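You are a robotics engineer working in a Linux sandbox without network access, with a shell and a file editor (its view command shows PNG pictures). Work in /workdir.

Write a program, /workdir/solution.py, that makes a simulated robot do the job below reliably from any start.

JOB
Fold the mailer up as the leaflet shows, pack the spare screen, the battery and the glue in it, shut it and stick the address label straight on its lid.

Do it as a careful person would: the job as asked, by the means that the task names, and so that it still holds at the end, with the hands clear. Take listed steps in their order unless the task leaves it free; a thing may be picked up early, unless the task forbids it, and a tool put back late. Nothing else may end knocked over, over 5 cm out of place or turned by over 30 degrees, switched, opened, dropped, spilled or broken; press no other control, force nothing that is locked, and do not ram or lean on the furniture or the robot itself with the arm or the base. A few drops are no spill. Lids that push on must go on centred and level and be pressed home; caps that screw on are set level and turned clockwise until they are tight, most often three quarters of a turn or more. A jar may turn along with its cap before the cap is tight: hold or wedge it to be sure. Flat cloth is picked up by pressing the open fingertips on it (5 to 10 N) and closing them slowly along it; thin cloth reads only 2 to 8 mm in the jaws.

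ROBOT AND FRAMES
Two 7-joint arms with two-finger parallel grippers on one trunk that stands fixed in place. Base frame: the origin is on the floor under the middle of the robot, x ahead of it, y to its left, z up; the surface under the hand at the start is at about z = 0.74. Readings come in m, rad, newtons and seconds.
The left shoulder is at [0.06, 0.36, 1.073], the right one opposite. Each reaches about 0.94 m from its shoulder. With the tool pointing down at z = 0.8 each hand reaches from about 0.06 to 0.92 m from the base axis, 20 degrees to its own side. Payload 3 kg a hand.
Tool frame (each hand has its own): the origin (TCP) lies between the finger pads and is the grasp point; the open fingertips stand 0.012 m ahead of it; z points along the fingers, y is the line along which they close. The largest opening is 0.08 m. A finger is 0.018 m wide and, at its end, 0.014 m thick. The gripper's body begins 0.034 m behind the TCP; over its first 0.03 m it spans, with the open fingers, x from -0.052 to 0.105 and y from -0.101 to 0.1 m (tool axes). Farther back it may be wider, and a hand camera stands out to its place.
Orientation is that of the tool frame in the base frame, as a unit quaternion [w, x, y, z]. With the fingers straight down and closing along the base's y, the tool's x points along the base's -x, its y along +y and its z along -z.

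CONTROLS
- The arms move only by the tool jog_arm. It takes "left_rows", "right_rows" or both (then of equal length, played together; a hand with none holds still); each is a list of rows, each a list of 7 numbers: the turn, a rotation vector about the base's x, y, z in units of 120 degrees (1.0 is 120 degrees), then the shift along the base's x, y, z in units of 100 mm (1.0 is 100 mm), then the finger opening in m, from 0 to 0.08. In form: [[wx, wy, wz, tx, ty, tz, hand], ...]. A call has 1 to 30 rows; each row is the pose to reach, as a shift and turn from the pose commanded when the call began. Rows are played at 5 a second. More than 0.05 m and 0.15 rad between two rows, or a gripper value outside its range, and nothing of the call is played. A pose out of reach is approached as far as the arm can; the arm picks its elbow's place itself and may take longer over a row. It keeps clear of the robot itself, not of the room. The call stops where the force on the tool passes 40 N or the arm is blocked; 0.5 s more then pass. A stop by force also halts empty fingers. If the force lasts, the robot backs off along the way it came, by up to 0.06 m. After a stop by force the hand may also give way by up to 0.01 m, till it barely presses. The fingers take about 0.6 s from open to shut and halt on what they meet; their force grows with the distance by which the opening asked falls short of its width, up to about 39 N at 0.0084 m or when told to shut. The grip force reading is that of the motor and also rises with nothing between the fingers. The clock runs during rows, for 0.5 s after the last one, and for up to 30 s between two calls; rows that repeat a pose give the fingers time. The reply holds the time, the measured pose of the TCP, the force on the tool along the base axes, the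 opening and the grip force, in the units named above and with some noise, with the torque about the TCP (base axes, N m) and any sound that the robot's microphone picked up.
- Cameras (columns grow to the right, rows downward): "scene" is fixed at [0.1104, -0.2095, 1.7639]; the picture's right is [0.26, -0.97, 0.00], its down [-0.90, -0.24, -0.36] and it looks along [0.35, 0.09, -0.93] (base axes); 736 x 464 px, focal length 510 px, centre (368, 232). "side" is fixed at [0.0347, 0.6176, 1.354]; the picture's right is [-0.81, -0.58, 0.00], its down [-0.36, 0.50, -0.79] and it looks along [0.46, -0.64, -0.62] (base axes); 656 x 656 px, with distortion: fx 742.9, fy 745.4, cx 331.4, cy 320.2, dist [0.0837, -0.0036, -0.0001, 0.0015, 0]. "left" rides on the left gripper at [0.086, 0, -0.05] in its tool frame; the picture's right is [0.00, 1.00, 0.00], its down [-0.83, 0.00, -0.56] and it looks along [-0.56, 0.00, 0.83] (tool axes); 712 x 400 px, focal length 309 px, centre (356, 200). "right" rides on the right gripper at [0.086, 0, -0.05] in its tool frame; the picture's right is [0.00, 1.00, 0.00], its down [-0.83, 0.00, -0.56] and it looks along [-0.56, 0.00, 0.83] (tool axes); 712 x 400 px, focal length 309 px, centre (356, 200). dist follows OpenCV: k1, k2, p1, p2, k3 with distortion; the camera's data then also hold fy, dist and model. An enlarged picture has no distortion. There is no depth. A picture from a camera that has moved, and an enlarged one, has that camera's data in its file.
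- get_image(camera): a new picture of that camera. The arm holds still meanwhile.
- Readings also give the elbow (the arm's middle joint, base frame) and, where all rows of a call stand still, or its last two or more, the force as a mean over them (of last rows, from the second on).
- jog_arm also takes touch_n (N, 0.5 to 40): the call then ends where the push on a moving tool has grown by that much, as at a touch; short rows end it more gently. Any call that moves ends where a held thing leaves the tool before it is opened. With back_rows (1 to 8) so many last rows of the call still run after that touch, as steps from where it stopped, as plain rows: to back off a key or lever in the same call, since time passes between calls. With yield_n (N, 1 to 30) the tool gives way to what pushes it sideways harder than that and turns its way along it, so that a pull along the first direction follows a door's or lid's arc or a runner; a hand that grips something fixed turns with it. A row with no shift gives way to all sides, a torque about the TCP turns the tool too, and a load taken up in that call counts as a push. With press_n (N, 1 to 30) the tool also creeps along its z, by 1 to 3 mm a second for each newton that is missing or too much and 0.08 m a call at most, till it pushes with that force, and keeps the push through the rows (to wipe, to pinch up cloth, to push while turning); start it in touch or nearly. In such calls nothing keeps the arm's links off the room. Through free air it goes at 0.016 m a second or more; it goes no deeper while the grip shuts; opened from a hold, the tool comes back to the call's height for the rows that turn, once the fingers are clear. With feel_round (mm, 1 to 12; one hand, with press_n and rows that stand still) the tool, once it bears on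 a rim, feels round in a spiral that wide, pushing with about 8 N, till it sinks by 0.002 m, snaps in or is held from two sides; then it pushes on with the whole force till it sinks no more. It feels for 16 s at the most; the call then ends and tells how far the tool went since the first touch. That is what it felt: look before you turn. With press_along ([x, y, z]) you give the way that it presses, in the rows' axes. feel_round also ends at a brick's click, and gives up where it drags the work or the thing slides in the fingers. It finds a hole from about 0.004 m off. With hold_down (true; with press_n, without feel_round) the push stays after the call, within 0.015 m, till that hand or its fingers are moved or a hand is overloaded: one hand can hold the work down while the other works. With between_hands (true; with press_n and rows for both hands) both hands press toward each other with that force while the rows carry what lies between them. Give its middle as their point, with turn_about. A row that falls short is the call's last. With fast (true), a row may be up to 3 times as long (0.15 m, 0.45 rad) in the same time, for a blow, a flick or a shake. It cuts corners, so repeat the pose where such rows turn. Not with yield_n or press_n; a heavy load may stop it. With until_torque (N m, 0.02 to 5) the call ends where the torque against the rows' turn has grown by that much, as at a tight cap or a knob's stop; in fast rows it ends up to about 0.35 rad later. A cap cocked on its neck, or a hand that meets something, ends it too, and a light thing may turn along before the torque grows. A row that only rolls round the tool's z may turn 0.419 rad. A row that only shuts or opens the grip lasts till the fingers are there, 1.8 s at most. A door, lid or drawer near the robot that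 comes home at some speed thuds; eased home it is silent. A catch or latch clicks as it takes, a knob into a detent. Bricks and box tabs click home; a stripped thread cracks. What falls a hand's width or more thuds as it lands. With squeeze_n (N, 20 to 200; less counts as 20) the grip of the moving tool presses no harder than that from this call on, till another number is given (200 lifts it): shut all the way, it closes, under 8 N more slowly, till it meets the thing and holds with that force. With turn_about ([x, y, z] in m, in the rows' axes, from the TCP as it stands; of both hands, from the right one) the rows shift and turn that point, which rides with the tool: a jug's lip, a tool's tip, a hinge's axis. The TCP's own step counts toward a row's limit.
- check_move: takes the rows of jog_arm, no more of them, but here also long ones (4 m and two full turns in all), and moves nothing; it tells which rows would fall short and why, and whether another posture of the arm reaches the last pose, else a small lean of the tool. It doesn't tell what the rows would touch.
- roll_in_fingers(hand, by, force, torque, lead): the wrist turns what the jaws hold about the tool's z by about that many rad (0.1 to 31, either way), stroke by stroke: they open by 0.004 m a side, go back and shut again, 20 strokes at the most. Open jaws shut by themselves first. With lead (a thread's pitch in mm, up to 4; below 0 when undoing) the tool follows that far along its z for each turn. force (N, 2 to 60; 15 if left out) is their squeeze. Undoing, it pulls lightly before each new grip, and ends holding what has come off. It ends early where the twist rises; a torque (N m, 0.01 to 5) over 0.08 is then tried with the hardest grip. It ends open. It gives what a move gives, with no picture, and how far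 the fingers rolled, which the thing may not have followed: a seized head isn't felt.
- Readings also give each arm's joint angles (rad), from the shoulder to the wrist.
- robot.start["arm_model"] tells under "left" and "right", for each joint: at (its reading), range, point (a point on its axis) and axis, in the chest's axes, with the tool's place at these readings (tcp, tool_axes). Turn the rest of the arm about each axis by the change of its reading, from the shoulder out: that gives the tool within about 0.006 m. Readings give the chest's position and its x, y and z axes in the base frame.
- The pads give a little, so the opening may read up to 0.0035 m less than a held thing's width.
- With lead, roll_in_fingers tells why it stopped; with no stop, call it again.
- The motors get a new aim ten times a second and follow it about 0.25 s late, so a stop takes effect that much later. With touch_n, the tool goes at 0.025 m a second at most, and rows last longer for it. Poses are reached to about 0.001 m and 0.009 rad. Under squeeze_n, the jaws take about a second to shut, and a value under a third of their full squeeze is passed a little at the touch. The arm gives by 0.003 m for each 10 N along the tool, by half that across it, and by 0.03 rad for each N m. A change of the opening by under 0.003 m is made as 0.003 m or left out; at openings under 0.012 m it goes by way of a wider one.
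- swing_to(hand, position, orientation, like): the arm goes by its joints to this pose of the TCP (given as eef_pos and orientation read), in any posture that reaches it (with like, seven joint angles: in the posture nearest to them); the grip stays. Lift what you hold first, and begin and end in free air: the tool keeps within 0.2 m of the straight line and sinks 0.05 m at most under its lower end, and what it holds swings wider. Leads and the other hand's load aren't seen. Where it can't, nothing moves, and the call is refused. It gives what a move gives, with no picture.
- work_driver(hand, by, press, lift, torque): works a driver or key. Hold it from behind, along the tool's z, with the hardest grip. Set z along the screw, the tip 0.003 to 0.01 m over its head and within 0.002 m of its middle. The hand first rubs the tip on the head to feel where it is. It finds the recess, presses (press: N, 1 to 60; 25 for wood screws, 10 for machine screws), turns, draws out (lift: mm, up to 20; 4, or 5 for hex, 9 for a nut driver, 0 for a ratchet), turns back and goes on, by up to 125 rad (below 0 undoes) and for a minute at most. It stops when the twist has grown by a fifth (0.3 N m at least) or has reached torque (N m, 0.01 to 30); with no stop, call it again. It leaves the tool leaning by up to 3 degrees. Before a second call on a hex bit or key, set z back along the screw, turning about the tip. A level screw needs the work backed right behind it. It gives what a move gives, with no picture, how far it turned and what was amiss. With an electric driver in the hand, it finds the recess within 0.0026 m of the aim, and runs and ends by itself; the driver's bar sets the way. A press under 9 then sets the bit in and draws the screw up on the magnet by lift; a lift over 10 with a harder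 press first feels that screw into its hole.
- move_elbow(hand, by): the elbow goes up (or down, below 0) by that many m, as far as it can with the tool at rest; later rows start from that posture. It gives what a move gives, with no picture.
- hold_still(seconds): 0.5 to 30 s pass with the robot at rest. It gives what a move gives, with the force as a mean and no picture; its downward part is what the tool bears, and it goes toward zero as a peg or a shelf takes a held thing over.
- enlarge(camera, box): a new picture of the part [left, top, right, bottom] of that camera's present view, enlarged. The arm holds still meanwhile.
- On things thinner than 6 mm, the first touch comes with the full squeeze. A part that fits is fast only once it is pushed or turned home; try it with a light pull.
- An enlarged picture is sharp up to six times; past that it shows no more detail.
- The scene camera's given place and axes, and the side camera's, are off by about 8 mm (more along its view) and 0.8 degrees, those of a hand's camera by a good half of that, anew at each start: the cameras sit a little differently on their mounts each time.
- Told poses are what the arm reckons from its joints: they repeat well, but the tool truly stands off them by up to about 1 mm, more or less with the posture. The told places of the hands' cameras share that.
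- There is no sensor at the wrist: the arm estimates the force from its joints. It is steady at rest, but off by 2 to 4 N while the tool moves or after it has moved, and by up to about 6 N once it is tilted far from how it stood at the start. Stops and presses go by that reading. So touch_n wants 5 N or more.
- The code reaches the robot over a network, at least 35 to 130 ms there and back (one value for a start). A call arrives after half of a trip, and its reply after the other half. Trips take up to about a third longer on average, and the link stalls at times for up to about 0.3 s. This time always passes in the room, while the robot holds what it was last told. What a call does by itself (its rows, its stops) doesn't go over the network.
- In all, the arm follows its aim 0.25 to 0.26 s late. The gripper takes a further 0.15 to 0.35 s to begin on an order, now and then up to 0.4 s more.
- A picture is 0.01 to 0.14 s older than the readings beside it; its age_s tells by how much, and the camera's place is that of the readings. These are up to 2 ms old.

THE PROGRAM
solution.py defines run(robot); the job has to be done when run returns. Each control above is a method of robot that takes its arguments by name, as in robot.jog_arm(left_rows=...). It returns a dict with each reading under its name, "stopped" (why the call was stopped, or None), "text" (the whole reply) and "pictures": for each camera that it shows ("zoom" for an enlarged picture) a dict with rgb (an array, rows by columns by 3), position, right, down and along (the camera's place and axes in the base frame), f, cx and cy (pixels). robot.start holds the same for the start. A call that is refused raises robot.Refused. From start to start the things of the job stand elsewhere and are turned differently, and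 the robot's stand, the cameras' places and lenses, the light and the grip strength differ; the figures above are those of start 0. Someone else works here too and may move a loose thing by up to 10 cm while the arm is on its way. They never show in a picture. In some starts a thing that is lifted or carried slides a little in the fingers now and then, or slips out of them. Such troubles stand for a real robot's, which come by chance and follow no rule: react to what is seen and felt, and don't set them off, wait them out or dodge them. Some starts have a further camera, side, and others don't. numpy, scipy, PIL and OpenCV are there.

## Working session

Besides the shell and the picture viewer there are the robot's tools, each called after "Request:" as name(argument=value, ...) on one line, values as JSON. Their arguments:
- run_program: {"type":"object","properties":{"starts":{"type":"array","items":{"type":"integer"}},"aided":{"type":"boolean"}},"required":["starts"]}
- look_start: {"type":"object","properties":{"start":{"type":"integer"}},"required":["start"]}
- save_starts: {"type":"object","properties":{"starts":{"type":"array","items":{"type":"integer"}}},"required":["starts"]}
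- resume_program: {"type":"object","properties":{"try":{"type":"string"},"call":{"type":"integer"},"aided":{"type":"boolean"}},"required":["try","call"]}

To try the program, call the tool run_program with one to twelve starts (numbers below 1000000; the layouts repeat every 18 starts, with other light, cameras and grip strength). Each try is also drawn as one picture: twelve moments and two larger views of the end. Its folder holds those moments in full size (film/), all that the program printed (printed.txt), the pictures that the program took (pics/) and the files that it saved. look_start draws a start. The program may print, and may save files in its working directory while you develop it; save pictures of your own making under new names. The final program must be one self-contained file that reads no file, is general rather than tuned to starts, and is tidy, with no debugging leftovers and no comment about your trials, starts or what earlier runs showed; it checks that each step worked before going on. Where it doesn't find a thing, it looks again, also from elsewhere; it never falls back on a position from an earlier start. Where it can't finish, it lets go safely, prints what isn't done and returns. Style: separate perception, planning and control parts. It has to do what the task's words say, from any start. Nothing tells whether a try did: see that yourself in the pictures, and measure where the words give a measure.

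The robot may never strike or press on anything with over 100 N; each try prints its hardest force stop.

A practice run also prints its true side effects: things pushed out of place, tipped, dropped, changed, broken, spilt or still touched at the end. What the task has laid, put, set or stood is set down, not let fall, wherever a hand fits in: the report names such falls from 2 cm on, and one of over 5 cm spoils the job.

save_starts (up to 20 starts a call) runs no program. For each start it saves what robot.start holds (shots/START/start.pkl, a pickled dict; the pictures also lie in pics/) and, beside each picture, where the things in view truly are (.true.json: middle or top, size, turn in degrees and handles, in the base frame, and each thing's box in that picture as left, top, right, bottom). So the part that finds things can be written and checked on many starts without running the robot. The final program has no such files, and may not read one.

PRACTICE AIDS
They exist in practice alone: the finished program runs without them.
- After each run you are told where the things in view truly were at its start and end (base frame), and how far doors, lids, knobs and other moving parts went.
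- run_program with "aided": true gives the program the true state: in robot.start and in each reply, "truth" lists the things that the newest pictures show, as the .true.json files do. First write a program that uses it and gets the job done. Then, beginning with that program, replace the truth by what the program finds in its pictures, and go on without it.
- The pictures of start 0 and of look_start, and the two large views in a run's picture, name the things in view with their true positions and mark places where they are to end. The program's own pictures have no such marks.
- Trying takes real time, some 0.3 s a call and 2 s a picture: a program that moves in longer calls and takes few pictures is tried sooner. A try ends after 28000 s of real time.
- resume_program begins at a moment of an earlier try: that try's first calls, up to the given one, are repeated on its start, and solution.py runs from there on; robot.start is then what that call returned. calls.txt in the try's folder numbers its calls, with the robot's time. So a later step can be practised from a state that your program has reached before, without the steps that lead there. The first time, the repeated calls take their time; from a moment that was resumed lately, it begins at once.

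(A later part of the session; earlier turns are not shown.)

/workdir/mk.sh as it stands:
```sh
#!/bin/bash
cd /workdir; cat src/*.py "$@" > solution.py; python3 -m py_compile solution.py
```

View /tmp/m.png

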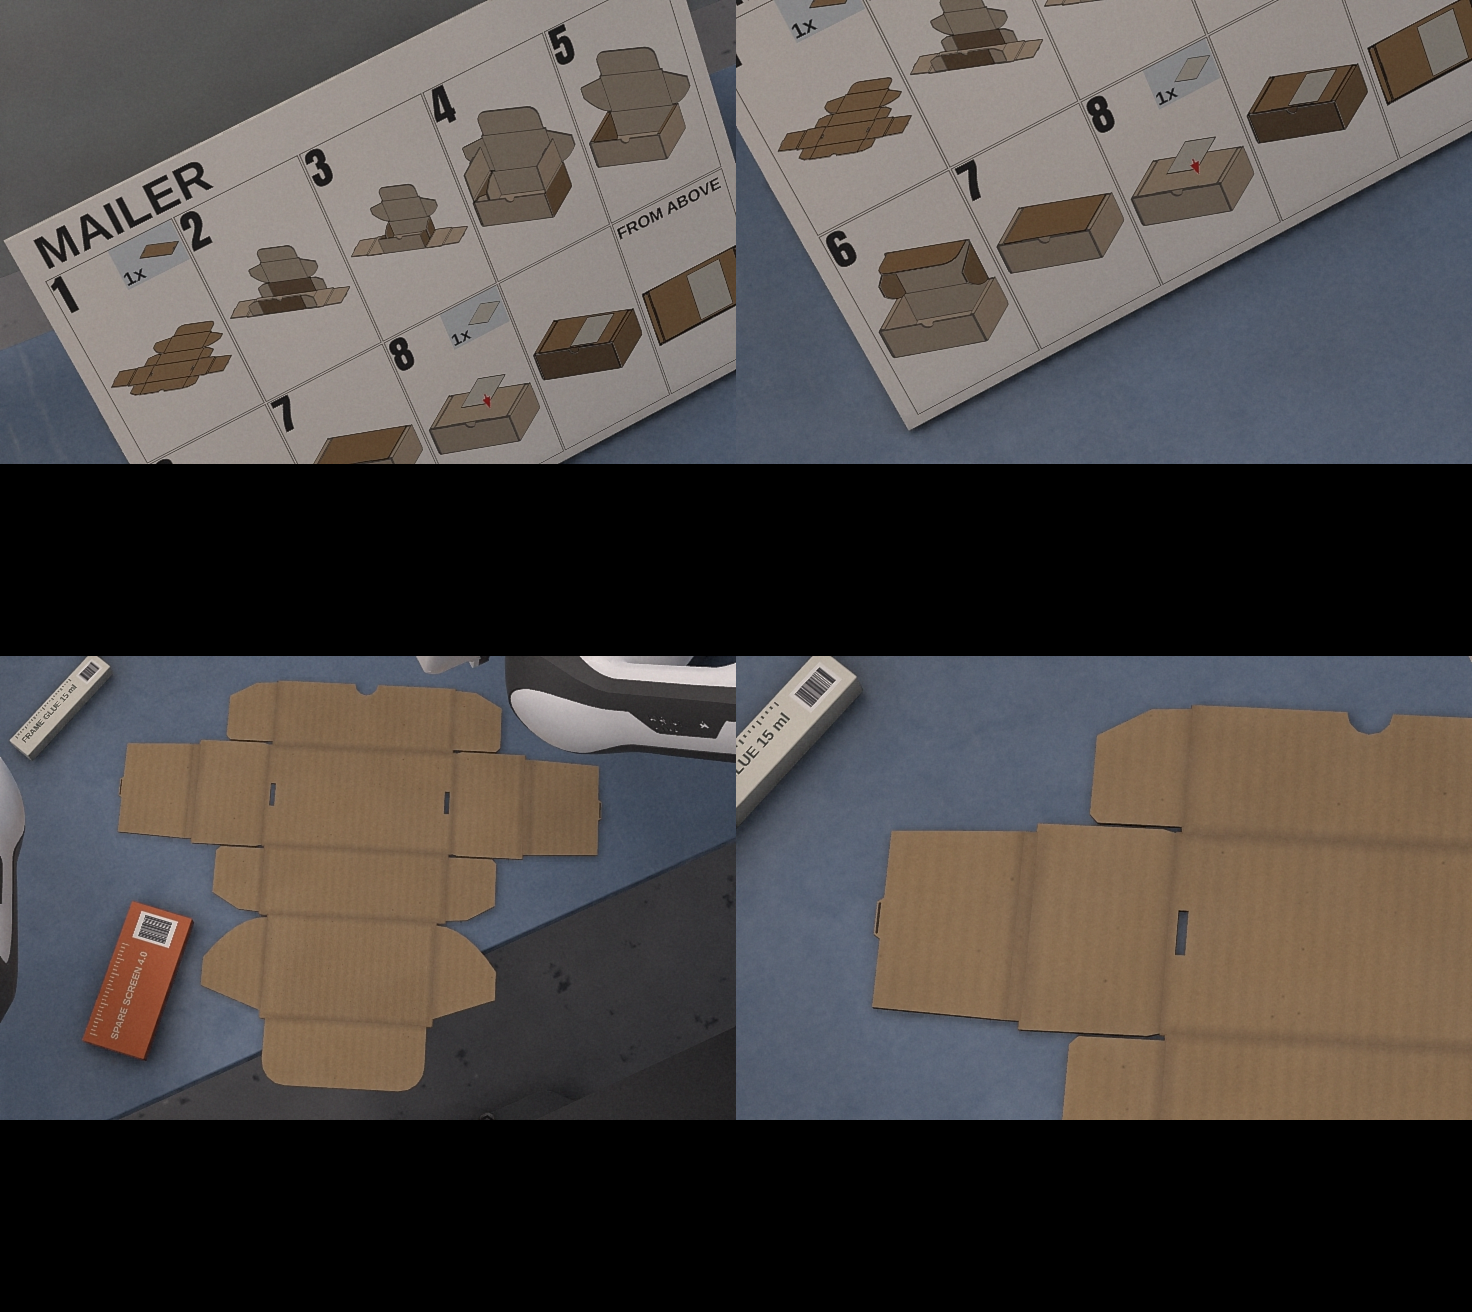

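```bash
cd /workdir; ./mk.sh exp/dbg.py
```

```text
(no output)
```

Request:
run_program(starts=[98,99,100,101,102,103,104,105,106,107,108,109], aided=true)

```text
start 98: the program ran to its end; ended at 1395 s after 656 calls; force stops 0; side effects: none; picture: runs/223_start98/film.png
truly, at the start (base frame, m): mailer middle [0.467, -0.15, 0.741], turned -29.0 degrees; spare screen middle [0.279, 0.196, 0.748], turned 94.0 degrees; mailer inside top [0.469, -0.147, 0.743], turned -29.0 degrees; battery middle [0.417, 0.206, 0.748], turned 31.0 degrees; glue middle [0.527, 0.197, 0.749], turned -110.0 degrees; address label middle [0.402, -0.449, 0.815], turned -104.0 degrees; label feeder middle [0.442, -0.459, 0.777], turned -104.0 degrees; mailer right front ear middle [0.522, -0.271, 0.741], turned to -0.0 degrees (shut 90.0, open 0.0); mailer right inner wall middle [0.635, -0.242, 0.741], turned to -0.0 degrees (shut 90.0, open 0.0); mailer right wall top middle [0.604, -0.225, 0.741], turned to -0.0 degrees (shut 90.0, open 0.0); mailer right outer wall middle [0.573, -0.208, 0.741], turned to -0.0 degrees (shut 90.0, open 0.0); mailer leaflet middle [0.794, -0.222, 0.873], turned -92.0 degrees; mailer front wall middle [0.428, -0.222, 0.741], turned to 0.0 degrees (shut 90.0, open 0.0); mailer right back ear middle [0.598, -0.131, 0.741], turned to 0.0 degrees (shut 90.0, open 0.0); mailer tuck flap middle [0.58, 0.058, 0.741], turned to -0.0 degrees (shut 90.0, open 0.0); mailer left lid wing middle [0.455, 0.039, 0.741], turned to 0.0 degrees (shut 90.0, open 0.0)
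truly, at the end (base frame, m): mailer middle [0.443, 0.01, 0.741], turned -91.0 degrees; spare screen middle [0.443, 0.012, 0.751], turned 90.0 degrees; mailer inside top [0.447, 0.01, 0.743], turned -91.0 degrees; battery middle [0.444, 0.01, 0.767], turned 90.0 degrees; glue middle [0.445, 0.008, 0.784], turned -91.0 degrees; address label middle [0.442, 0.012, 0.806], turned -91.0 degrees; mailer left wall top middle [0.444, 0.095, 0.807], turned to 90.3 degrees (shut 90.0, open 0.0); mailer right wall top middle [0.442, -0.075, 0.807], turned to 90.0 degrees (shut 90.0, open 0.0); mailer left outer wall middle [0.444, 0.099, 0.774], turned to 89.6 degrees (shut 90.0, open 0.0); mailer left lid wing middle [0.446, 0.087, 0.781], turned to 89.1 degrees (shut 90.0, open 0.0); mailer left inner wall middle [0.444, 0.092, 0.775], turned to 89.1 degrees (shut 90.0, open 0.0); mailer left back ear middle [0.471, 0.095, 0.772], turned to 89.4 degrees (shut 90.0, open 0.0); mailer left front ear middle [0.416, 0.096, 0.773], turned to 89.4 degrees (shut 90.0, open 0.0); label feeder middle [0.441, -0.459, 0.777], turned -104.0 degrees; mailer right outer wall middle [0.442, -0.078, 0.774], turned to 89.6 degrees (shut 90.0, open 0.0); mailer right lid wing middle [0.444, -0.067, 0.781], turned to 89.9 degrees (shut 90.0, open 0.0)
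truly, parts that move: mailer right front ear turns from 90 (shut) to 0 (open) degrees: -0 at the start, -49.5 to 155.5 on the way, 89.4 at the end; mailer right inner wall turns from 90 (shut) to 0 (open) degrees: -0 at the start, -0 to 140.6 on the way, 89.4 at the end; mailer right wall top turns from 90 (shut) to 0 (open) degrees: -0 at the start, -1 to 92.5 on the way, 90 at the end; mailer right outer wall turns from 90 (shut) to 0 (open) degrees: -0 at the start, -0.1 to 90.5 on the way, 89.6 at the end; mailer front wall turns from 90 (shut) to 0 (open) degrees: 0 at the start, 0 to 150.3 on the way, 89.2 at the end; mailer right back ear turns from 90 (shut) to 0 (open) degrees: 0 at the start, -42 to 145 on the way, 89.4 at the end; mailer tuck flap turns from 90 (shut) to 0 (open) degrees: -0 at the start, -0 to 110.7 on the way, 88.1 at the end; mailer left lid wing turns from 90 (shut) to 0 (open) degrees: 0 at the start, 0 to 150.3 on the way, 89.1 at the end
The mailer is folded, packed, shut and labelled.

start 99: the program ran to its end; ended at 1485 s after 738 calls; force stops 0; side effects: none; picture: runs/223_start99/film.png
truly, at the start (base frame, m): mailer middle [0.473, -0.016, 0.741], turned 127.0 degrees; spare screen middle [0.601, 0.173, 0.748], turned -12.0 degrees; mailer inside top [0.47, -0.018, 0.743], turned 127.0 degrees; battery middle [0.47, 0.315, 0.748], turned 137.0 degrees; glue middle [0.648, 0.372, 0.749], turned -92.0 degrees; address label middle [0.606, -0.382, 0.815], turned -84.0 degrees; mailer left wall top middle [0.568, -0.14, 0.741], turned to -0.0 degrees (shut 90.0, open 0.0); mailer left inner wall middle [0.59, -0.168, 0.741], turned to -0.0 degrees (shut 90.0, open 0.0); mailer left outer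 wall middle [0.547, -0.112, 0.741], turned to -0.0 degrees (shut 90.0, open 0.0); mailer left front ear middle [0.601, -0.052, 0.741], turned to -0.0 degrees (shut 90.0, open 0.0); mailer left back ear middle [0.474, -0.149, 0.741], turned to 0.0 degrees (shut 90.0, open 0.0); mailer front wall middle [0.538, 0.034, 0.741], turned to 0.0 degrees (shut 90.0, open 0.0); mailer left lid wing middle [0.407, -0.193, 0.741], turned to 0.0 degrees (shut 90.0, open 0.0); mailer back wall middle [0.408, -0.065, 0.741], turned to -0.0 degrees (shut 90.0, open 0.0); mailer leaflet middle [0.864, -0.149, 0.873], turned -81.0 degrees; label feeder middle [0.646, -0.378, 0.777], turned -84.0 degrees
truly, at the end (base frame, m): mailer middle [0.481, 0.023, 0.741], turned -89.0 degrees; spare screen middle [0.482, 0.026, 0.751], turned -89.0 degrees; mailer inside top [0.485, 0.023, 0.743], turned -89.0 degrees; battery middle [0.484, 0.025, 0.767], turned 90.0 degrees; address label middle [0.482, 0.024, 0.806], turned -90.0 degrees; mailer left wall top middle [0.48, 0.108, 0.807], turned to 88.9 degrees (shut 90.0, open 0.0); mailer right wall top middle [0.482, -0.062, 0.807], turned to 89.0 degrees (shut 90.0, open 0.0); mailer left lid wing middle [0.482, 0.1, 0.781], turned to 89.1 degrees (shut 90.0, open 0.0); mailer left outer wall middle [0.48, 0.112, 0.774], turned to 89.6 degrees (shut 90.0, open 0.0); mailer left front ear middle [0.452, 0.108, 0.773], turned to 89.4 degrees (shut 90.0, open 0.0); mailer left inner wall middle [0.48, 0.104, 0.775], turned to 90.4 degrees (shut 90.0, open 0.0); mailer left back ear middle [0.507, 0.109, 0.772], turned to 89.4 degrees (shut 90.0, open 0.0); mailer right outer wall middle [0.482, -0.065, 0.774], turned to 89.6 degrees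 (shut 90.0, open 0.0); mailer right front ear middle [0.454, -0.062, 0.773], turned to 89.4 degrees (shut 90.0, open 0.0); mailer right lid wing middle [0.484, -0.054, 0.781], turned to 90.4 degrees (shut 90.0, open 0.0); mailer lid middle [0.481, 0.023, 0.804], turned to 91.5 degrees (shut 90.0, open 0.0)
truly, parts that move: mailer left wall top turns from 90 (shut) to 0 (open) degrees: -0 at the start, -0.6 to 91.9 on the way, 88.9 at the end; mailer left inner wall turns from 90 (shut) to 0 (open) degrees: -0 at the start, -0 to 139.9 on the way, 90.4 at the end; mailer left outer wall turns from 90 (shut) to 0 (open) degrees: -0 at the start, -0.1 to 90.5 on the way, 89.6 at the end; mailer left front ear turns from 90 (shut) to 0 (open) degrees: -0 at the start, -53.8 to 150.6 on the way, 89.4 at the end; mailer left back ear turns from 90 (shut) to 0 (open) degrees: 0 at the start, -42.2 to 150.9 on the way, 89.4 at the end; mailer front wall turns from 90 (shut) to 0 (open) degrees: 0 at the start, 0 to 148.7 on the way, 89.2 at the end; mailer left lid wing turns from 90 (shut) to 0 (open) degrees: 0 at the start, 0 to 151.2 on the way, 89.1 at the end; mailer back wall turns from 90 (shut) to 0 (open) degrees: -0 at the start, -0 to 151.6 on the way, 91.2 at the end
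Drawing back, as a move was cut short: stopped in row 1 (left hand): the held thing left the tool
Drawing back, as a move was cut short: stopped in row 8 (left hand): the held thing left the tool
Drawing back, as a move was cut short: stopped in row 4 (left hand): the held thing left the tool
The mailer is folded, packed, shut and labelled.

start 100: the program ran to its end; ended at 1502 s after 702 calls; force stops 0; side effects: none; picture: runs/223_start100/film.png
truly, at the start (base frame, m): mailer middle [0.455, 0.001, 0.741], turned -151.0 degrees; spare screen middle [0.39, 0.249, 0.748], turned -26.0 degrees; mailer inside top [0.457, -0.002, 0.743], turned -151.0 degrees; battery middle [0.448, 0.439, 0.748], turned 153.0 degrees; glue middle [0.692, 0.268, 0.749], turned -177.0 degrees; address label middle [0.389, -0.336, 0.815], turned -65.0 degrees; mailer lid middle [0.533, -0.14, 0.741], turned to -0.0 degrees (shut 90.0, open 0.0); mailer left lid wing middle [0.621, -0.092, 0.741], turned to 0.0 degrees (shut 90.0, open 0.0); mailer tuck flap middle [0.569, -0.207, 0.741], turned to -0.0 degrees (shut 90.0, open 0.0); mailer back wall middle [0.495, -0.07, 0.741], turned to -0.0 degrees (shut 90.0, open 0.0); mailer left back ear middle [0.587, -0.018, 0.741], turned to 0.0 degrees (shut 90.0, open 0.0); mailer right lid wing middle [0.444, -0.188, 0.741], turned to 0.0 degrees (shut 90.0, open 0.0); mailer right back ear middle [0.4, -0.12, 0.741], turned to 0.0 degrees (shut 90.0, open 0.0); mailer left outer wall middle [0.562, 0.059, 0.741], turned to -0.0 degrees (shut 90.0, open 0.0); label feeder middle [0.426, -0.319, 0.777], turned -65.0 degrees; mailer left wall top middle [0.593, 0.077, 0.741], turned to -0.0 degrees (shut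 90.0, open 0.0)
truly, at the end (base frame, m): mailer middle [0.481, 0.136, 0.741], turned -88.0 degrees; spare screen middle [0.483, 0.139, 0.751], turned -88.0 degrees; mailer inside top [0.485, 0.136, 0.743], turned -88.0 degrees; battery middle [0.485, 0.137, 0.767], turned 92.0 degrees; address label middle [0.479, 0.137, 0.806], turned -88.0 degrees; mailer left wall top middle [0.478, 0.221, 0.807], turned to 90.0 degrees (shut 90.0, open 0.0); mailer left lid wing middle [0.481, 0.213, 0.781], turned to 90.4 degrees (shut 90.0, open 0.0); label feeder middle [0.426, -0.319, 0.777], turned -65.0 degrees; mailer lid middle [0.481, 0.136, 0.804], turned to 91.5 degrees (shut 90.0, open 0.0); mailer left outer wall middle [0.478, 0.225, 0.774], turned to 89.6 degrees (shut 90.0, open 0.0); mailer left inner wall middle [0.478, 0.218, 0.775], turned to 89.4 degrees (shut 90.0, open 0.0); mailer left front ear middle [0.45, 0.22, 0.773], turned to 89.4 degrees (shut 90.0, open 0.0); mailer left back ear middle [0.505, 0.222, 0.772], turned to 89.4 degrees (shut 90.0, open 0.0); mailer front wall middle [0.432, 0.135, 0.774], turned to 89.2 degrees (shut 90.0, open 0.0); mailer tuck flap middle [0.435, 0.135, 0.773], turned to 88.1 degrees (shut 90.0, open 0.0); mailer back wall middle [0.529, 0.138, 0.774], turned to 91.2 degrees (shut 90.0, open 0.0)
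truly, parts that move: mailer lid turns from 90 (shut) to 0 (open) degrees: -0 at the start, -103.8 to 91.5 on the way, 91.5 at the end; mailer left lid wing turns from 90 (shut) to 0 (open) degrees: 0 at the start, 0 to 154 on the way, 90.4 at the end; mailer tuck flap turns from 90 (shut) to 0 (open) degrees: -0 at the start, -0.1 to 115.9 on the way, 88.1 at the end; mailer back wall turns from 90 (shut) to 0 (open) degrees: -0 at the start, -0 to 151.7 on the way, 91.2 at the end; mailer left back ear turns from 90 (shut) to 0 (open) degrees: 0 at the start, -42.4 to 149 on the way, 89.4 at the end; mailer right lid wing turns from 90 (shut) to 0 (open) degrees: 0 at the start, 0 to 151.7 on the way, 89.1 at the end; mailer right back ear turns from 90 (shut) to 0 (open) degrees: 0 at the start, -42.4 to 151.6 on the way, 89.4 at the end; mailer left outer wall turns from 90 (shut) to 0 (open) degrees: -0 at the start, -0.2 to 90.5 on the way, 89.6 at the end
The mailer is folded, packed, shut and labelled.

start 101: the program ran to its end; ended at 1347 s after 655 calls; force stops 0; side effects: none; picture: runs/223_start101/film.png
truly, at the start (base frame, m): mailer middle [0.534, 0.073, 0.741], turned -117.0 degrees; spare screen middle [0.478, 0.383, 0.748], turned -152.0 degrees; mailer inside top [0.537, 0.071, 0.743], turned -117.0 degrees; battery middle [0.749, 0.369, 0.748], turned -127.0 degrees; glue middle [0.65, 0.398, 0.749], turned -78.0 degrees; address label middle [0.608, -0.403, 0.815], turned -68.0 degrees; mailer left front ear middle [0.51, 0.204, 0.741], turned to -0.0 degrees (shut 90.0, open 0.0); mailer left wall top middle [0.604, 0.213, 0.741], turned to -0.0 degrees (shut 90.0, open 0.0); mailer left inner wall middle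 [0.62, 0.245, 0.741], turned to -0.0 degrees (shut 90.0, open 0.0); mailer left outer wall middle [0.588, 0.181, 0.741], turned to -0.0 degrees (shut 90.0, open 0.0); mailer front wall middle [0.461, 0.109, 0.741], turned to 0.0 degrees (shut 90.0, open 0.0); mailer right back ear middle [0.558, -0.058, 0.741], turned to 0.0 degrees (shut 90.0, open 0.0); mailer right lid wing middle [0.633, -0.089, 0.741], turned to 0.0 degrees (shut 90.0, open 0.0); mailer back wall middle [0.607, 0.036, 0.741], turned to -0.0 degrees (shut 90.0, open 0.0); mailer lid middle [0.678, 0.001, 0.741], turned to -0.0 degrees (shut 90.0, open 0.0); mailer left back ear middle [0.653, 0.132, 0.741], turned to 0.0 degrees (shut 90.0, open 0.0)
truly, at the end (base frame, m): mailer middle [0.476, 0.029, 0.741], turned -88.0 degrees; spare screen middle [0.477, 0.033, 0.751], turned -89.0 degrees; mailer inside top [0.48, 0.029, 0.743], turned -88.0 degrees; battery middle [0.479, 0.03, 0.767], turned -88.0 degrees; glue middle [0.479, 0.027, 0.784], turned -88.0 degrees; address label middle [0.476, 0.03, 0.806], turned -88.0 degrees; mailer left wall top middle [0.473, 0.114, 0.807], turned to 89.8 degrees (shut 90.0, open 0.0); mailer left outer wall middle [0.473, 0.117, 0.774], turned to 89.6 degrees (shut 90.0, open 0.0); mailer left lid wing middle [0.476, 0.105, 0.781], turned to 91.9 degrees (shut 90.0, open 0.0); mailer left front ear middle [0.445, 0.113, 0.773], turned to 89.4 degrees (shut 90.0, open 0.0); mailer left inner wall middle [0.473, 0.11, 0.775], turned to 89.6 degrees (shut 90.0, open 0.0); mailer right wall top middle [0.479, -0.056, 0.807], turned to 89.7 degrees (shut 90.0, open 0.0); mailer left back ear middle [0.5, 0.115, 0.772], turned to 89.4 degrees (shut 90.0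, open 0.0); mailer lid middle [0.476, 0.029, 0.804], turned to 91.5 degrees (shut 90.0, open 0.0); mailer right outer wall middle [0.479, -0.06, 0.774], turned to 89.6 degrees (shut 90.0, open 0.0); mailer right front ear middle [0.451, -0.057, 0.773], turned to 89.4 degrees (shut 90.0, open 0.0)
truly, parts that move: mailer left front ear turns from 90 (shut) to 0 (open) degrees: -0 at the start, -54 to 147.8 on the way, 89.4 at the end; mailer left wall top turns from 90 (shut) to 0 (open) degrees: -0 at the start, -0.5 to 92.7 on the way, 89.8 at the end; mailer left inner wall turns from 90 (shut) to 0 (open) degrees: -0 at the start, -0 to 140.2 on the way, 89.6 at the end; mailer left outer wall turns from 90 (shut) to 0 (open) degrees: -0 at the start, -0.3 to 90.5 on the way, 89.6 at the end; mailer front wall turns from 90 (shut) to 0 (open) degrees: 0 at the start, 0 to 150.5 on the way, 89.3 at the end; mailer right back ear turns from 90 (shut) to 0 (open) degrees: 0 at the start, -32.6 to 150.7 on the way, 89.4 at the end; mailer right lid wing turns from 90 (shut) to 0 (open) degrees: 0 at the start, 0 to 152 on the way, 89.8 at the end; mailer back wall turns from 90 (shut) to 0 (open) degrees: -0 at the start, -0 to 149.3 on the way, 91.1 at the end
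The mailer is folded, packed, shut and labelled.

start 102: the program ran to its end; ended at 1346 s after 650 calls; force stops 0; side effects: none; picture: runs/223_start102/film.png
truly, at the start (base frame, m): mailer middle [0.465, -0.097, 0.741], turned -114.0 degrees; spare screen middle [0.432, 0.197, 0.748], turned 148.0 degrees; mailer inside top [0.469, -0.099, 0.743], turned -114.0 degrees; battery middle [0.435, 0.334, 0.748], turned 138.0 degrees; glue middle [0.598, 0.205, 0.749], turned 23.0 degrees; address label middle [0.615, -0.414, 0.815], turned -86.0 degrees; mailer right lid wing middle [0.571, -0.254, 0.741], turned to 0.0 degrees (shut 90.0, open 0.0); mailer right back ear middle [0.495, -0.227, 0.741], turned to 0.0 degrees (shut 90.0, open 0.0); label feeder middle [0.655, -0.411, 0.777], turned -86.0 degrees; mailer left inner wall middle [0.544, 0.078, 0.741], turned to -0.0 degrees (shut 90.0, open 0.0); mailer lid middle [0.613, -0.163, 0.741], turned to -0.0 degrees (shut 90.0, open 0.0); mailer tuck flap middle [0.682, -0.194, 0.741], turned to -0.0 degrees (shut 90.0, open 0.0); mailer back wall middle [0.54, -0.13, 0.741], turned to -0.0 degrees (shut 90.0, open 0.0); mailer left wall top middle [0.529, 0.046, 0.741], turned to -0.0 degrees (shut 90.0, open 0.0); mailer right outer wall middle [0.416, -0.207, 0.741], turned to -0.0 degrees (shut 90.0, open 0.0); mailer right wall top middle [0.401, -0.24, 0.741], turned to -0.0 degrees (shut 90.0, open 0.0)
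truly, at the end (base frame, m): mailer middle [0.487, 0.024, 0.741], turned -90.0 degrees; spare screen middle [0.487, 0.028, 0.751], turned 91.0 degrees; mailer inside top [0.491, 0.024, 0.743], turned -90.0 degrees; battery middle [0.489, 0.025, 0.767], turned 90.0 degrees; glue middle [0.489, 0.023, 0.784], turned 90.0 degrees; address label middle [0.488, 0.026, 0.806], turned -91.0 degrees; mailer left wall top middle [0.487, 0.109, 0.807], turned to 89.3 degrees (shut 90.0, open 0.0); mailer left lid wing middle [0.489, 0.102, 0.781], turned to 89.1 degrees (shut 90.0, open 0.0); mailer left outer wall middle [0.487, 0.113, 0.774], turned to 89.6 degrees (shut 90.0, open 0.0); mailer right wall top middle [0.487, -0.061, 0.807], turned to 90.1 degrees (shut 90.0, open 0.0); mailer left front ear middle [0.459, 0.109, 0.773], turned to 89.4 degrees (shut 90.0, open 0.0); mailer left inner wall middle [0.487, 0.106, 0.775], turned to 90.1 degrees (shut 90.0, open 0.0); mailer left back ear middle [0.514, 0.109, 0.772], turned to 89.4 degrees (shut 90.0, open 0.0); mailer lid middle [0.487, 0.024, 0.804], turned to 91.5 degrees (shut 90.0, open 0.0); mailer right outer wall middle [0.487, -0.064, 0.774], turned to 89.6 degrees (shut 90.0, open 0.0); mailer right lid wing middle [0.489, -0.053, 0.781], turned to 89.1 degrees (shut 90.0, open 0.0)
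truly, parts that move: mailer right lid wing turns from 90 (shut) to 0 (open) degrees: 0 at the start, 0 to 150.2 on the way, 89.1 at the end; mailer right back ear turns from 90 (shut) to 0 (open) degrees: 0 at the start, -33.4 to 151.1 on the way, 89.4 at the end; mailer left inner wall turns from 90 (shut) to 0 (open) degrees: -0 at the start, -0 to 140.2 on the way, 90.1 at the end; mailer lid turns from 90 (shut) to 0 (open) degrees: -0 at the start, -103.7 to 91.5 on the way, 91.5 at the end; mailer tuck flap turns from 90 (shut) to 0 (open) degrees: -0 at the start, -0 to 114.9 on the way, 88.1 at the end; mailer back wall turns from 90 (shut) to 0 (open) degrees: -0 at the start, -0 to 149.5 on the way, 91.2 at the end; mailer left wall top turns from 90 (shut) to 0 (open) degrees: -0 at the start, -0.6 to 92.5 on the way, 89.3 at the end; mailer right outer wall turns from 90 (shut) to 0 (open) degrees: -0 at the start, -0.1 to 90.5 on the way, 89.6 at the end
The mailer is folded, packed, shut and labelled.

start 103: the program ran to its end; ended at 1344 s after 624 calls; force stops 1, the hardest at 40 N; side effects: none; picture: runs/223_start103/film.png
truly, at the start (base frame, m): mailer middle [0.496, 0.03, 0.741], turned 63.0 degrees; spare screen middle [0.421, 0.281, 0.748], turned -41.0 degrees; mailer inside top [0.493, 0.032, 0.743], turned 63.0 degrees; battery middle [0.619, 0.418, 0.748], turned -107.0 degrees; glue middle [0.695, 0.252, 0.749], turned -63.0 degrees; address label middle [0.508, -0.359, 0.815], turned -72.0 degrees; mailer left front ear middle [0.518, -0.101, 0.741], turned to -0.0 degrees (shut 90.0, open 0.0); mailer left outer wall middle [0.441, -0.077, 0.741], turned to -0.0 degrees (shut 90.0, open 0.0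); mailer front wall middle [0.568, -0.007, 0.741], turned to 0.0 degrees (shut 90.0, open 0.0); mailer left wall top middle [0.424, -0.109, 0.741], turned to -0.0 degrees (shut 90.0, open 0.0); mailer left inner wall middle [0.408, -0.14, 0.741], turned to -0.0 degrees (shut 90.0, open 0.0); mailer left back ear middle [0.376, -0.027, 0.741], turned to 0.0 degrees (shut 90.0, open 0.0); mailer right inner wall middle [0.584, 0.201, 0.741], turned to -0.0 degrees (shut 90.0, open 0.0); label feeder middle [0.547, -0.347, 0.777], turned -72.0 degrees; mailer right front ear middle [0.616, 0.088, 0.741], turned to -0.0 degrees (shut 90.0, open 0.0); mailer back wall middle [0.424, 0.068, 0.741], turned to -0.0 degrees (shut 90.0, open 0.0)
truly, at the end (base frame, m): mailer middle [0.479, 0.094, 0.741], turned -88.0 degrees; spare screen middle [0.48, 0.096, 0.751], turned -87.0 degrees; mailer inside top [0.483, 0.094, 0.743], turned -88.0 degrees; battery middle [0.482, 0.095, 0.767], turned -87.0 degrees; glue middle [0.482, 0.093, 0.784], turned -87.0 degrees; address label middle [0.478, 0.095, 0.806], turned -87.0 degrees; mailer left wall top middle [0.476, 0.179, 0.807], turned to 88.1 degrees (shut 90.0, open 0.0); mailer left lid wing middle [0.478, 0.171, 0.781], turned to 89.6 degrees (shut 90.0, open 0.0); mailer left outer wall middle [0.476, 0.183, 0.774], turned to 89.6 degrees (shut 90.0, open 0.0); mailer left inner wall middle [0.476, 0.175, 0.775], turned to 91.3 degrees (shut 90.0, open 0.0); mailer left front ear middle [0.448, 0.178, 0.773], turned to 89.4 degrees (shut 90.0, open 0.0); mailer left back ear middle [0.503, 0.18, 0.772], turned to 89.4 degrees (shut 90.0, open 0.0); label feeder middle [0.547, -0.347, 0.777], turned -72.0 degrees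; mailer lid middle [0.48, 0.094, 0.804], turned to 91.5 degrees (shut 90.0, open 0.0); mailer front wall middle [0.43, 0.092, 0.774], turned to 89.2 degrees (shut 90.0, open 0.0); mailer tuck flap middle [0.433, 0.092, 0.773], turned to 88.1 degrees (shut 90.0, open 0.0)
truly, parts that move: mailer left front ear turns from 90 (shut) to 0 (open) degrees: -0 at the start, -55 to 152.3 on the way, 89.4 at the end; mailer left outer wall turns from 90 (shut) to 0 (open) degrees: -0 at the start, -0.2 to 90.5 on the way, 89.6 at the end; mailer front wall turns from 90 (shut) to 0 (open) degrees: 0 at the start, 0 to 149.7 on the way, 89.2 at the end; mailer left wall top turns from 90 (shut) to 0 (open) degrees: -0 at the start, -0.5 to 91.6 on the way, 88.1 at the end; mailer left inner wall turns from 90 (shut) to 0 (open) degrees: -0 at the start, -0 to 140.2 on the way, 91.3 at the end; mailer left back ear turns from 90 (shut) to 0 (open) degrees: 0 at the start, -36.9 to 150.4 on the way, 89.4 at the end; mailer right inner wall turns from 90 (shut) to 0 (open) degrees: -0 at the start, -0 to 140.2 on the way, 87.2 at the end; mailer right front ear turns from 90 (shut) to 0 (open) degrees: -0 at the start, -43.7 to 152.5 on the way, 89.4 at the end
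Drawing back, as a move was cut short: stopped in row 7 (left hand): the force on the tool passed its limit at 40 N
The mailer is folded, packed, shut and labelled.

start 104: the program ran to its end; ended at 1300 s after 607 calls; force stops 0; side effects: none; picture: runs/223_start104/film.png
truly, at the start (base frame, m): mailer middle [0.449, 0.106, 0.741], turned -86.0 degrees; spare screen middle [0.583, 0.398, 0.748], turned -55.0 degrees; mailer inside top [0.453, 0.106, 0.743], turned -86.0 degrees; battery middle [0.48, 0.523, 0.748], turned -6.0 degrees; glue middle [0.7, 0.265, 0.749], turned -145.0 degrees; address label middle [0.588, -0.326, 0.815], turned -82.0 degrees; mailer left inner wall middle [0.435, 0.297, 0.741], turned to -0.0 degrees (shut 90.0, open 0.0); mailer left wall top middle [0.437, 0.262, 0.741], turned to -0.0 degrees (shut 90.0, open 0.0); mailer left outer wall middle [0.44, 0.226, 0.741], turned to -0.0 degrees (shut 90.0, open 0.0); mailer left back ear middle [0.521, 0.217, 0.741], turned to 0.0 degrees (shut 90.0, open 0.0); mailer right lid wing middle [0.616, 0.017, 0.741], turned to 0.0 degrees (shut 90.0, open 0.0); mailer left front ear middle [0.361, 0.206, 0.741], turned to -0.0 degrees (shut 90.0, open 0.0); mailer right back ear middle [0.536, 0.005, 0.741], turned to 0.0 degrees (shut 90.0, open 0.0); mailer left lid wing middle [0.602, 0.218, 0.741], turned to 0.0 degrees (shut 90.0, open 0.0); label feeder middle [0.628, -0.32, 0.777], turned -82.0 degrees; mailer right inner wall middle [0.463, -0.086, 0.741], turned to -0.0 degrees (shut 90.0, open 0.0)
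truly, at the end (base frame, m): mailer middle [0.49, 0.041, 0.741], turned -91.0 degrees; spare screen middle [0.49, 0.045, 0.751], turned -90.0 degrees; mailer inside top [0.494, 0.041, 0.743], turned -91.0 degrees; battery middle [0.492, 0.043, 0.767], turned -90.0 degrees; glue middle [0.492, 0.041, 0.784], turned -91.0 degrees; address label middle [0.491, 0.044, 0.806], turned -91.0 degrees; mailer left wall top middle [0.491, 0.126, 0.806], turned to 90.6 degrees (shut 90.0, open 0.0); mailer left lid wing middle [0.493, 0.119, 0.781], turned to 89.1 degrees (shut 90.0, open 0.0); mailer left outer wall middle [0.491, 0.13, 0.774], turned to 89.6 degrees (shut 90.0, open 0.0); mailer left front ear middle [0.463, 0.127, 0.773], turned to 89.4 degrees (shut 90.0, open 0.0); mailer left inner wall middle [0.491, 0.123, 0.775], turned to 88.8 degrees (shut 90.0, open 0.0); mailer left back ear middle [0.518, 0.126, 0.772], turned to 89.4 degrees (shut 90.0, open 0.0); label feeder middle [0.628, -0.32, 0.777], turned -82.0 degrees; mailer right wall top middle [0.489, -0.044, 0.807], turned to 89.4 degrees (shut 90.0, open 0.0); mailer lid middle [0.49, 0.041, 0.804], turned to 91.5 degrees (shut 90.0, open 0.0); mailer right outer wall middle [0.489, -0.047, 0.774], turned to 89.6 degrees (shut 90.0, open 0.0)
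truly, parts that move: mailer left inner wall turns from 90 (shut) to 0 (open) degrees: -0 at the start, -0 to 140.9 on the way, 88.8 at the end; mailer left wall top turns from 90 (shut) to 0 (open) degrees: -0 at the start, -0.5 to 93.5 on the way, 90.6 at the end; mailer left outer wall turns from 90 (shut) to 0 (open) degrees: -0 at the start, -0.2 to 90.5 on the way, 89.6 at the end; mailer left back ear turns from 90 (shut) to 0 (open) degrees: 0 at the start, -40.2 to 151.4 on the way, 89.4 at the end; mailer right lid wing turns from 90 (shut) to 0 (open) degrees: 0 at the start, 0 to 153.4 on the way, 91 at the end; mailer left front ear turns from 90 (shut) to 0 (open) degrees: -0 at the start, -54.1 to 151.7 on the way, 89.4 at the end; mailer right back ear turns from 90 (shut) to 0 (open) degrees: 0 at the start, -40.2 to 144.1 on the way, 89.4 at the end; mailer left lid wing turns from 90 (shut) to 0 (open) degrees: 0 at the start, 0 to 150.5 on the way, 89.1 at the end
The mailer is folded, packed, shut and labelled.

start 105: the program ran to its end; ended at 703 s after 338 calls; force stops 6, the hardest at 50 N; side effects: none; picture: runs/223_start105/film.png
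truly, at the start (base frame, m): mailer middle [0.611, 0.008, 0.741], turned 71.0 degrees; spare screen middle [0.547, 0.543, 0.748], turned -43.0 degrees; mailer inside top [0.607, 0.01, 0.743], turned 71.0 degrees; battery middle [0.781, 0.216, 0.748], turned -11.0 degrees; glue middle [0.699, 0.396, 0.749], turned -160.0 degrees; address label middle [0.588, -0.315, 0.815], turned -112.0 degrees; mailer left front ear middle [0.651, -0.118, 0.741], turned to -0.0 degrees (shut 90.0, open 0.0); mailer left outer wall middle [0.571, -0.106, 0.741], turned to -0.0 degrees (shut 90.0, open 0.0); mailer left wall top middle [0.559, -0.14, 0.741], turned to -0.0 degrees (shut 90.0, open 0.0); mailer left inner wall middle [0.547, -0.172, 0.741], turned to -0.0 degrees (shut 90.0, open 0.0); mailer front wall middle [0.687, -0.019, 0.741], turned to 0.0 degrees (shut 90.0, open 0.0); mailer left back ear middle [0.5, -0.065, 0.741], turned to 0.0 degrees (shut 90.0, open 0.0); mailer back wall middle [0.534, 0.036, 0.741], turned to -0.0 degrees (shut 90.0, open 0.0); label feeder middle [0.625, -0.33, 0.777], turned -112.0 degrees; mailer left lid wing middle [0.426, -0.033, 0.741], turned to 0.0 degrees (shut 90.0, open 0.0); mailer right front ear middle [0.722, 0.082, 0.741], turned to -0.0 degrees (shut 90.0, open 0.0)
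truly, at the end (base frame, m): mailer middle [0.501, 0.051, 0.741], turned -91.0 degrees; spare screen middle [0.547, 0.543, 0.748], turned -43.0 degrees; mailer inside top [0.505, 0.051, 0.743], turned -91.0 degrees; battery middle [0.701, 0.66, 0.748], turned 0.0 degrees; glue middle [0.74, 0.541, 0.749], turned 0.0 degrees; address label middle [0.588, -0.315, 0.815], turned -112.0 degrees; mailer left lid wing middle [0.571, 0.151, 0.852], turned to 0.0 degrees (shut 90.0, open 0.0); mailer tuck flap middle [0.578, 0.05, 0.928], turned to 11.3 degrees (shut 90.0, open 0.0); mailer right lid wing middle [0.568, -0.05, 0.852], turned to 0.0 degrees (shut 90.0, open 0.0); mailer lid middle [0.57, 0.05, 0.852], turned to 0.1 degrees (shut 90.0, open 0.0); mailer left front ear middle [0.429, 0.145, 0.769], turned to -69.6 degrees (shut 90.0, open 0.0); mailer left back ear middle [0.535, 0.136, 0.776], turned to 90.5 degrees (shut 90.0, open 0.0); mailer left inner wall middle [0.503, 0.243, 0.742], turned to 0.2 degrees (shut 90.0, open 0.0); mailer left wall top middle [0.503, 0.208, 0.742], turned to -0.2 degrees (shut 90.0, open 0.0); label feeder middle [0.625, -0.33, 0.777], turned -112.0 degrees; mailer left outer wall middle [0.502, 0.172, 0.742], turned to 0.2 degrees (shut 90.0, open 0.0)
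truly, parts that move: mailer left front ear turns from 90 (shut) to 0 (open) degrees: -0 at the start, -117.6 to 0.2 on the way, -69.6 at the end; mailer left outer wall turns from 90 (shut) to 0 (open) degrees: -0 at the start, -0.1 to 0.5 on the way, 0.2 at the end; mailer left wall top turns from 90 (shut) to 0 (open) degrees: -0 at the start, -0.4 to 0.1 on the way, -0.2 at the end; mailer left inner wall turns from 90 (shut) to 0 (open) degrees: -0 at the start, -0 to 0.3 on the way, 0.2 at the end; mailer front wall turns from 90 (shut) to 0 (open) degrees: 0 at the start, 0 to 147 on the way, 82.1 at the end; mailer left back ear turns from 90 (shut) to 0 (open) degrees: 0 at the start, -40.9 to 152.3 on the way, 90.5 at the end; mailer back wall turns from 90 (shut) to 0 (open) degrees: -0 at the start, -0.1 to 151.3 on the way, 79.6 at the end; mailer left lid wing turns from 90 (shut) to 0 (open) degrees: 0 at the start, 0 to 0.1 on the way, 0 at the end
Drawing back, as a move was cut short: stopped in row 17 (left hand): the force on the tool passed its limit at 50 N
Drawing back, as a move was cut short: stopped in row 17 (left hand): the force on the tool passed its limit at 42 N
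Drawing back, as a move was cut short: stopped in row 17 (left hand): the force on the tool passed its limit at 40 N
Drawing back, as a move was cut short: stopped in row 17 (left hand): the force on the tool passed its limit at 40 N
Drawing back, as a move was cut short: stopped in row 17 (left hand): the force on the tool passed its limit at 40 N
Drawing back, as a move was cut short: stopped in row 17 (left hand): the force on the tool passed its limit at 46 N
Giving up, as 6 tries to turn the left front ear in have failed
Not done: turn the left front ear in, turn the right back ear in, turn the right front ear in, lock the side walls, fold the tuck flap, fold the left wing, fold the right wing, pack the spare screen, pack the battery, pack the glue, shut the lid, put the label on the lid, press the label on

start 106: the program ran to its end; ended at 1480 s after 675 calls; force stops 0; side effects: none; picture: runs/223_start106/film.png
truly, at the start (base frame, m): mailer middle [0.447, -0.078, 0.741], turned -98.0 degrees; spare screen middle [0.583, 0.297, 0.748], turned 4.0 degrees; mailer inside top [0.451, -0.078, 0.743], turned -98.0 degrees; battery middle [0.446, 0.33, 0.748], turned 143.0 degrees; glue middle [0.721, 0.075, 0.749], turned 79.0 degrees; address label middle [0.511, -0.395, 0.815], turned -121.0 degrees; mailer right wall top middle [0.424, -0.233, 0.741], turned to -0.0 degrees (shut 90.0, open 0.0); mailer right back ear middle [0.511, -0.194, 0.741], turned to 0.0 degrees (shut 90.0, open 0.0); mailer right inner wall middle [0.419, -0.267, 0.741], turned to -0.0 degrees (shut 90.0, open 0.0); mailer right outer wall middle [0.43, -0.197, 0.741], turned to -0.0 degrees (shut 90.0, open 0.0); label feeder middle [0.545,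 -0.416, 0.777], turned -121.0 degrees; mailer right lid wing middle [0.592, -0.201, 0.741], turned to 0.0 degrees (shut 90.0, open 0.0); mailer left inner wall middle [0.475, 0.112, 0.741], turned to -0.0 degrees (shut 90.0, open 0.0); mailer right front ear middle [0.353, -0.171, 0.741], turned to -0.0 degrees (shut 90.0, open 0.0); mailer left wall top middle [0.47, 0.078, 0.741], turned to -0.0 degrees (shut 90.0, open 0.0); mailer back wall middle [0.528, -0.089, 0.741], turned to -0.0 degrees (shut 90.0, open 0.0)
truly, at the end (base frame, m): mailer middle [0.479, 0.014, 0.741], turned -91.0 degrees; spare screen middle [0.481, 0.017, 0.751], turned -91.0 degrees; mailer inside top [0.483, 0.014, 0.743], turned -91.0 degrees; battery middle [0.481, 0.016, 0.767], turned 90.0 degrees; glue middle [0.481, 0.013, 0.784], turned 89.0 degrees; address label middle [0.479, 0.016, 0.806], turned -91.0 degrees; mailer left wall top middle [0.48, 0.099, 0.807], turned to 90.0 degrees (shut 90.0, open 0.0); mailer right wall top middle [0.477, -0.071, 0.807], turned to 90.3 degrees (shut 90.0, open 0.0); mailer left outer wall middle [0.48, 0.103, 0.774], turned to 89.6 degrees (shut 90.0, open 0.0); mailer left lid wing middle [0.482, 0.091, 0.781], turned to 89.8 degrees (shut 90.0, open 0.0); label feeder middle [0.545, -0.416, 0.777], turned -121.0 degrees; mailer left front ear middle [0.452, 0.1, 0.773], turned to 89.4 degrees (shut 90.0, open 0.0); mailer left inner wall middle [0.48, 0.096, 0.775], turned to 89.4 degrees (shut 90.0, open 0.0); mailer left back ear middle [0.507, 0.099, 0.772], turned to 89.4 degrees (shut 90.0, open 0.0); mailer right outer wall middle [0.477, -0.074, 0.774], turned to 89.6 degrees (shut 90.0, open 0.0); mailer right lid wing middle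 [0.48, -0.062, 0.781], turned to 90.9 degrees (shut 90.0, open 0.0)
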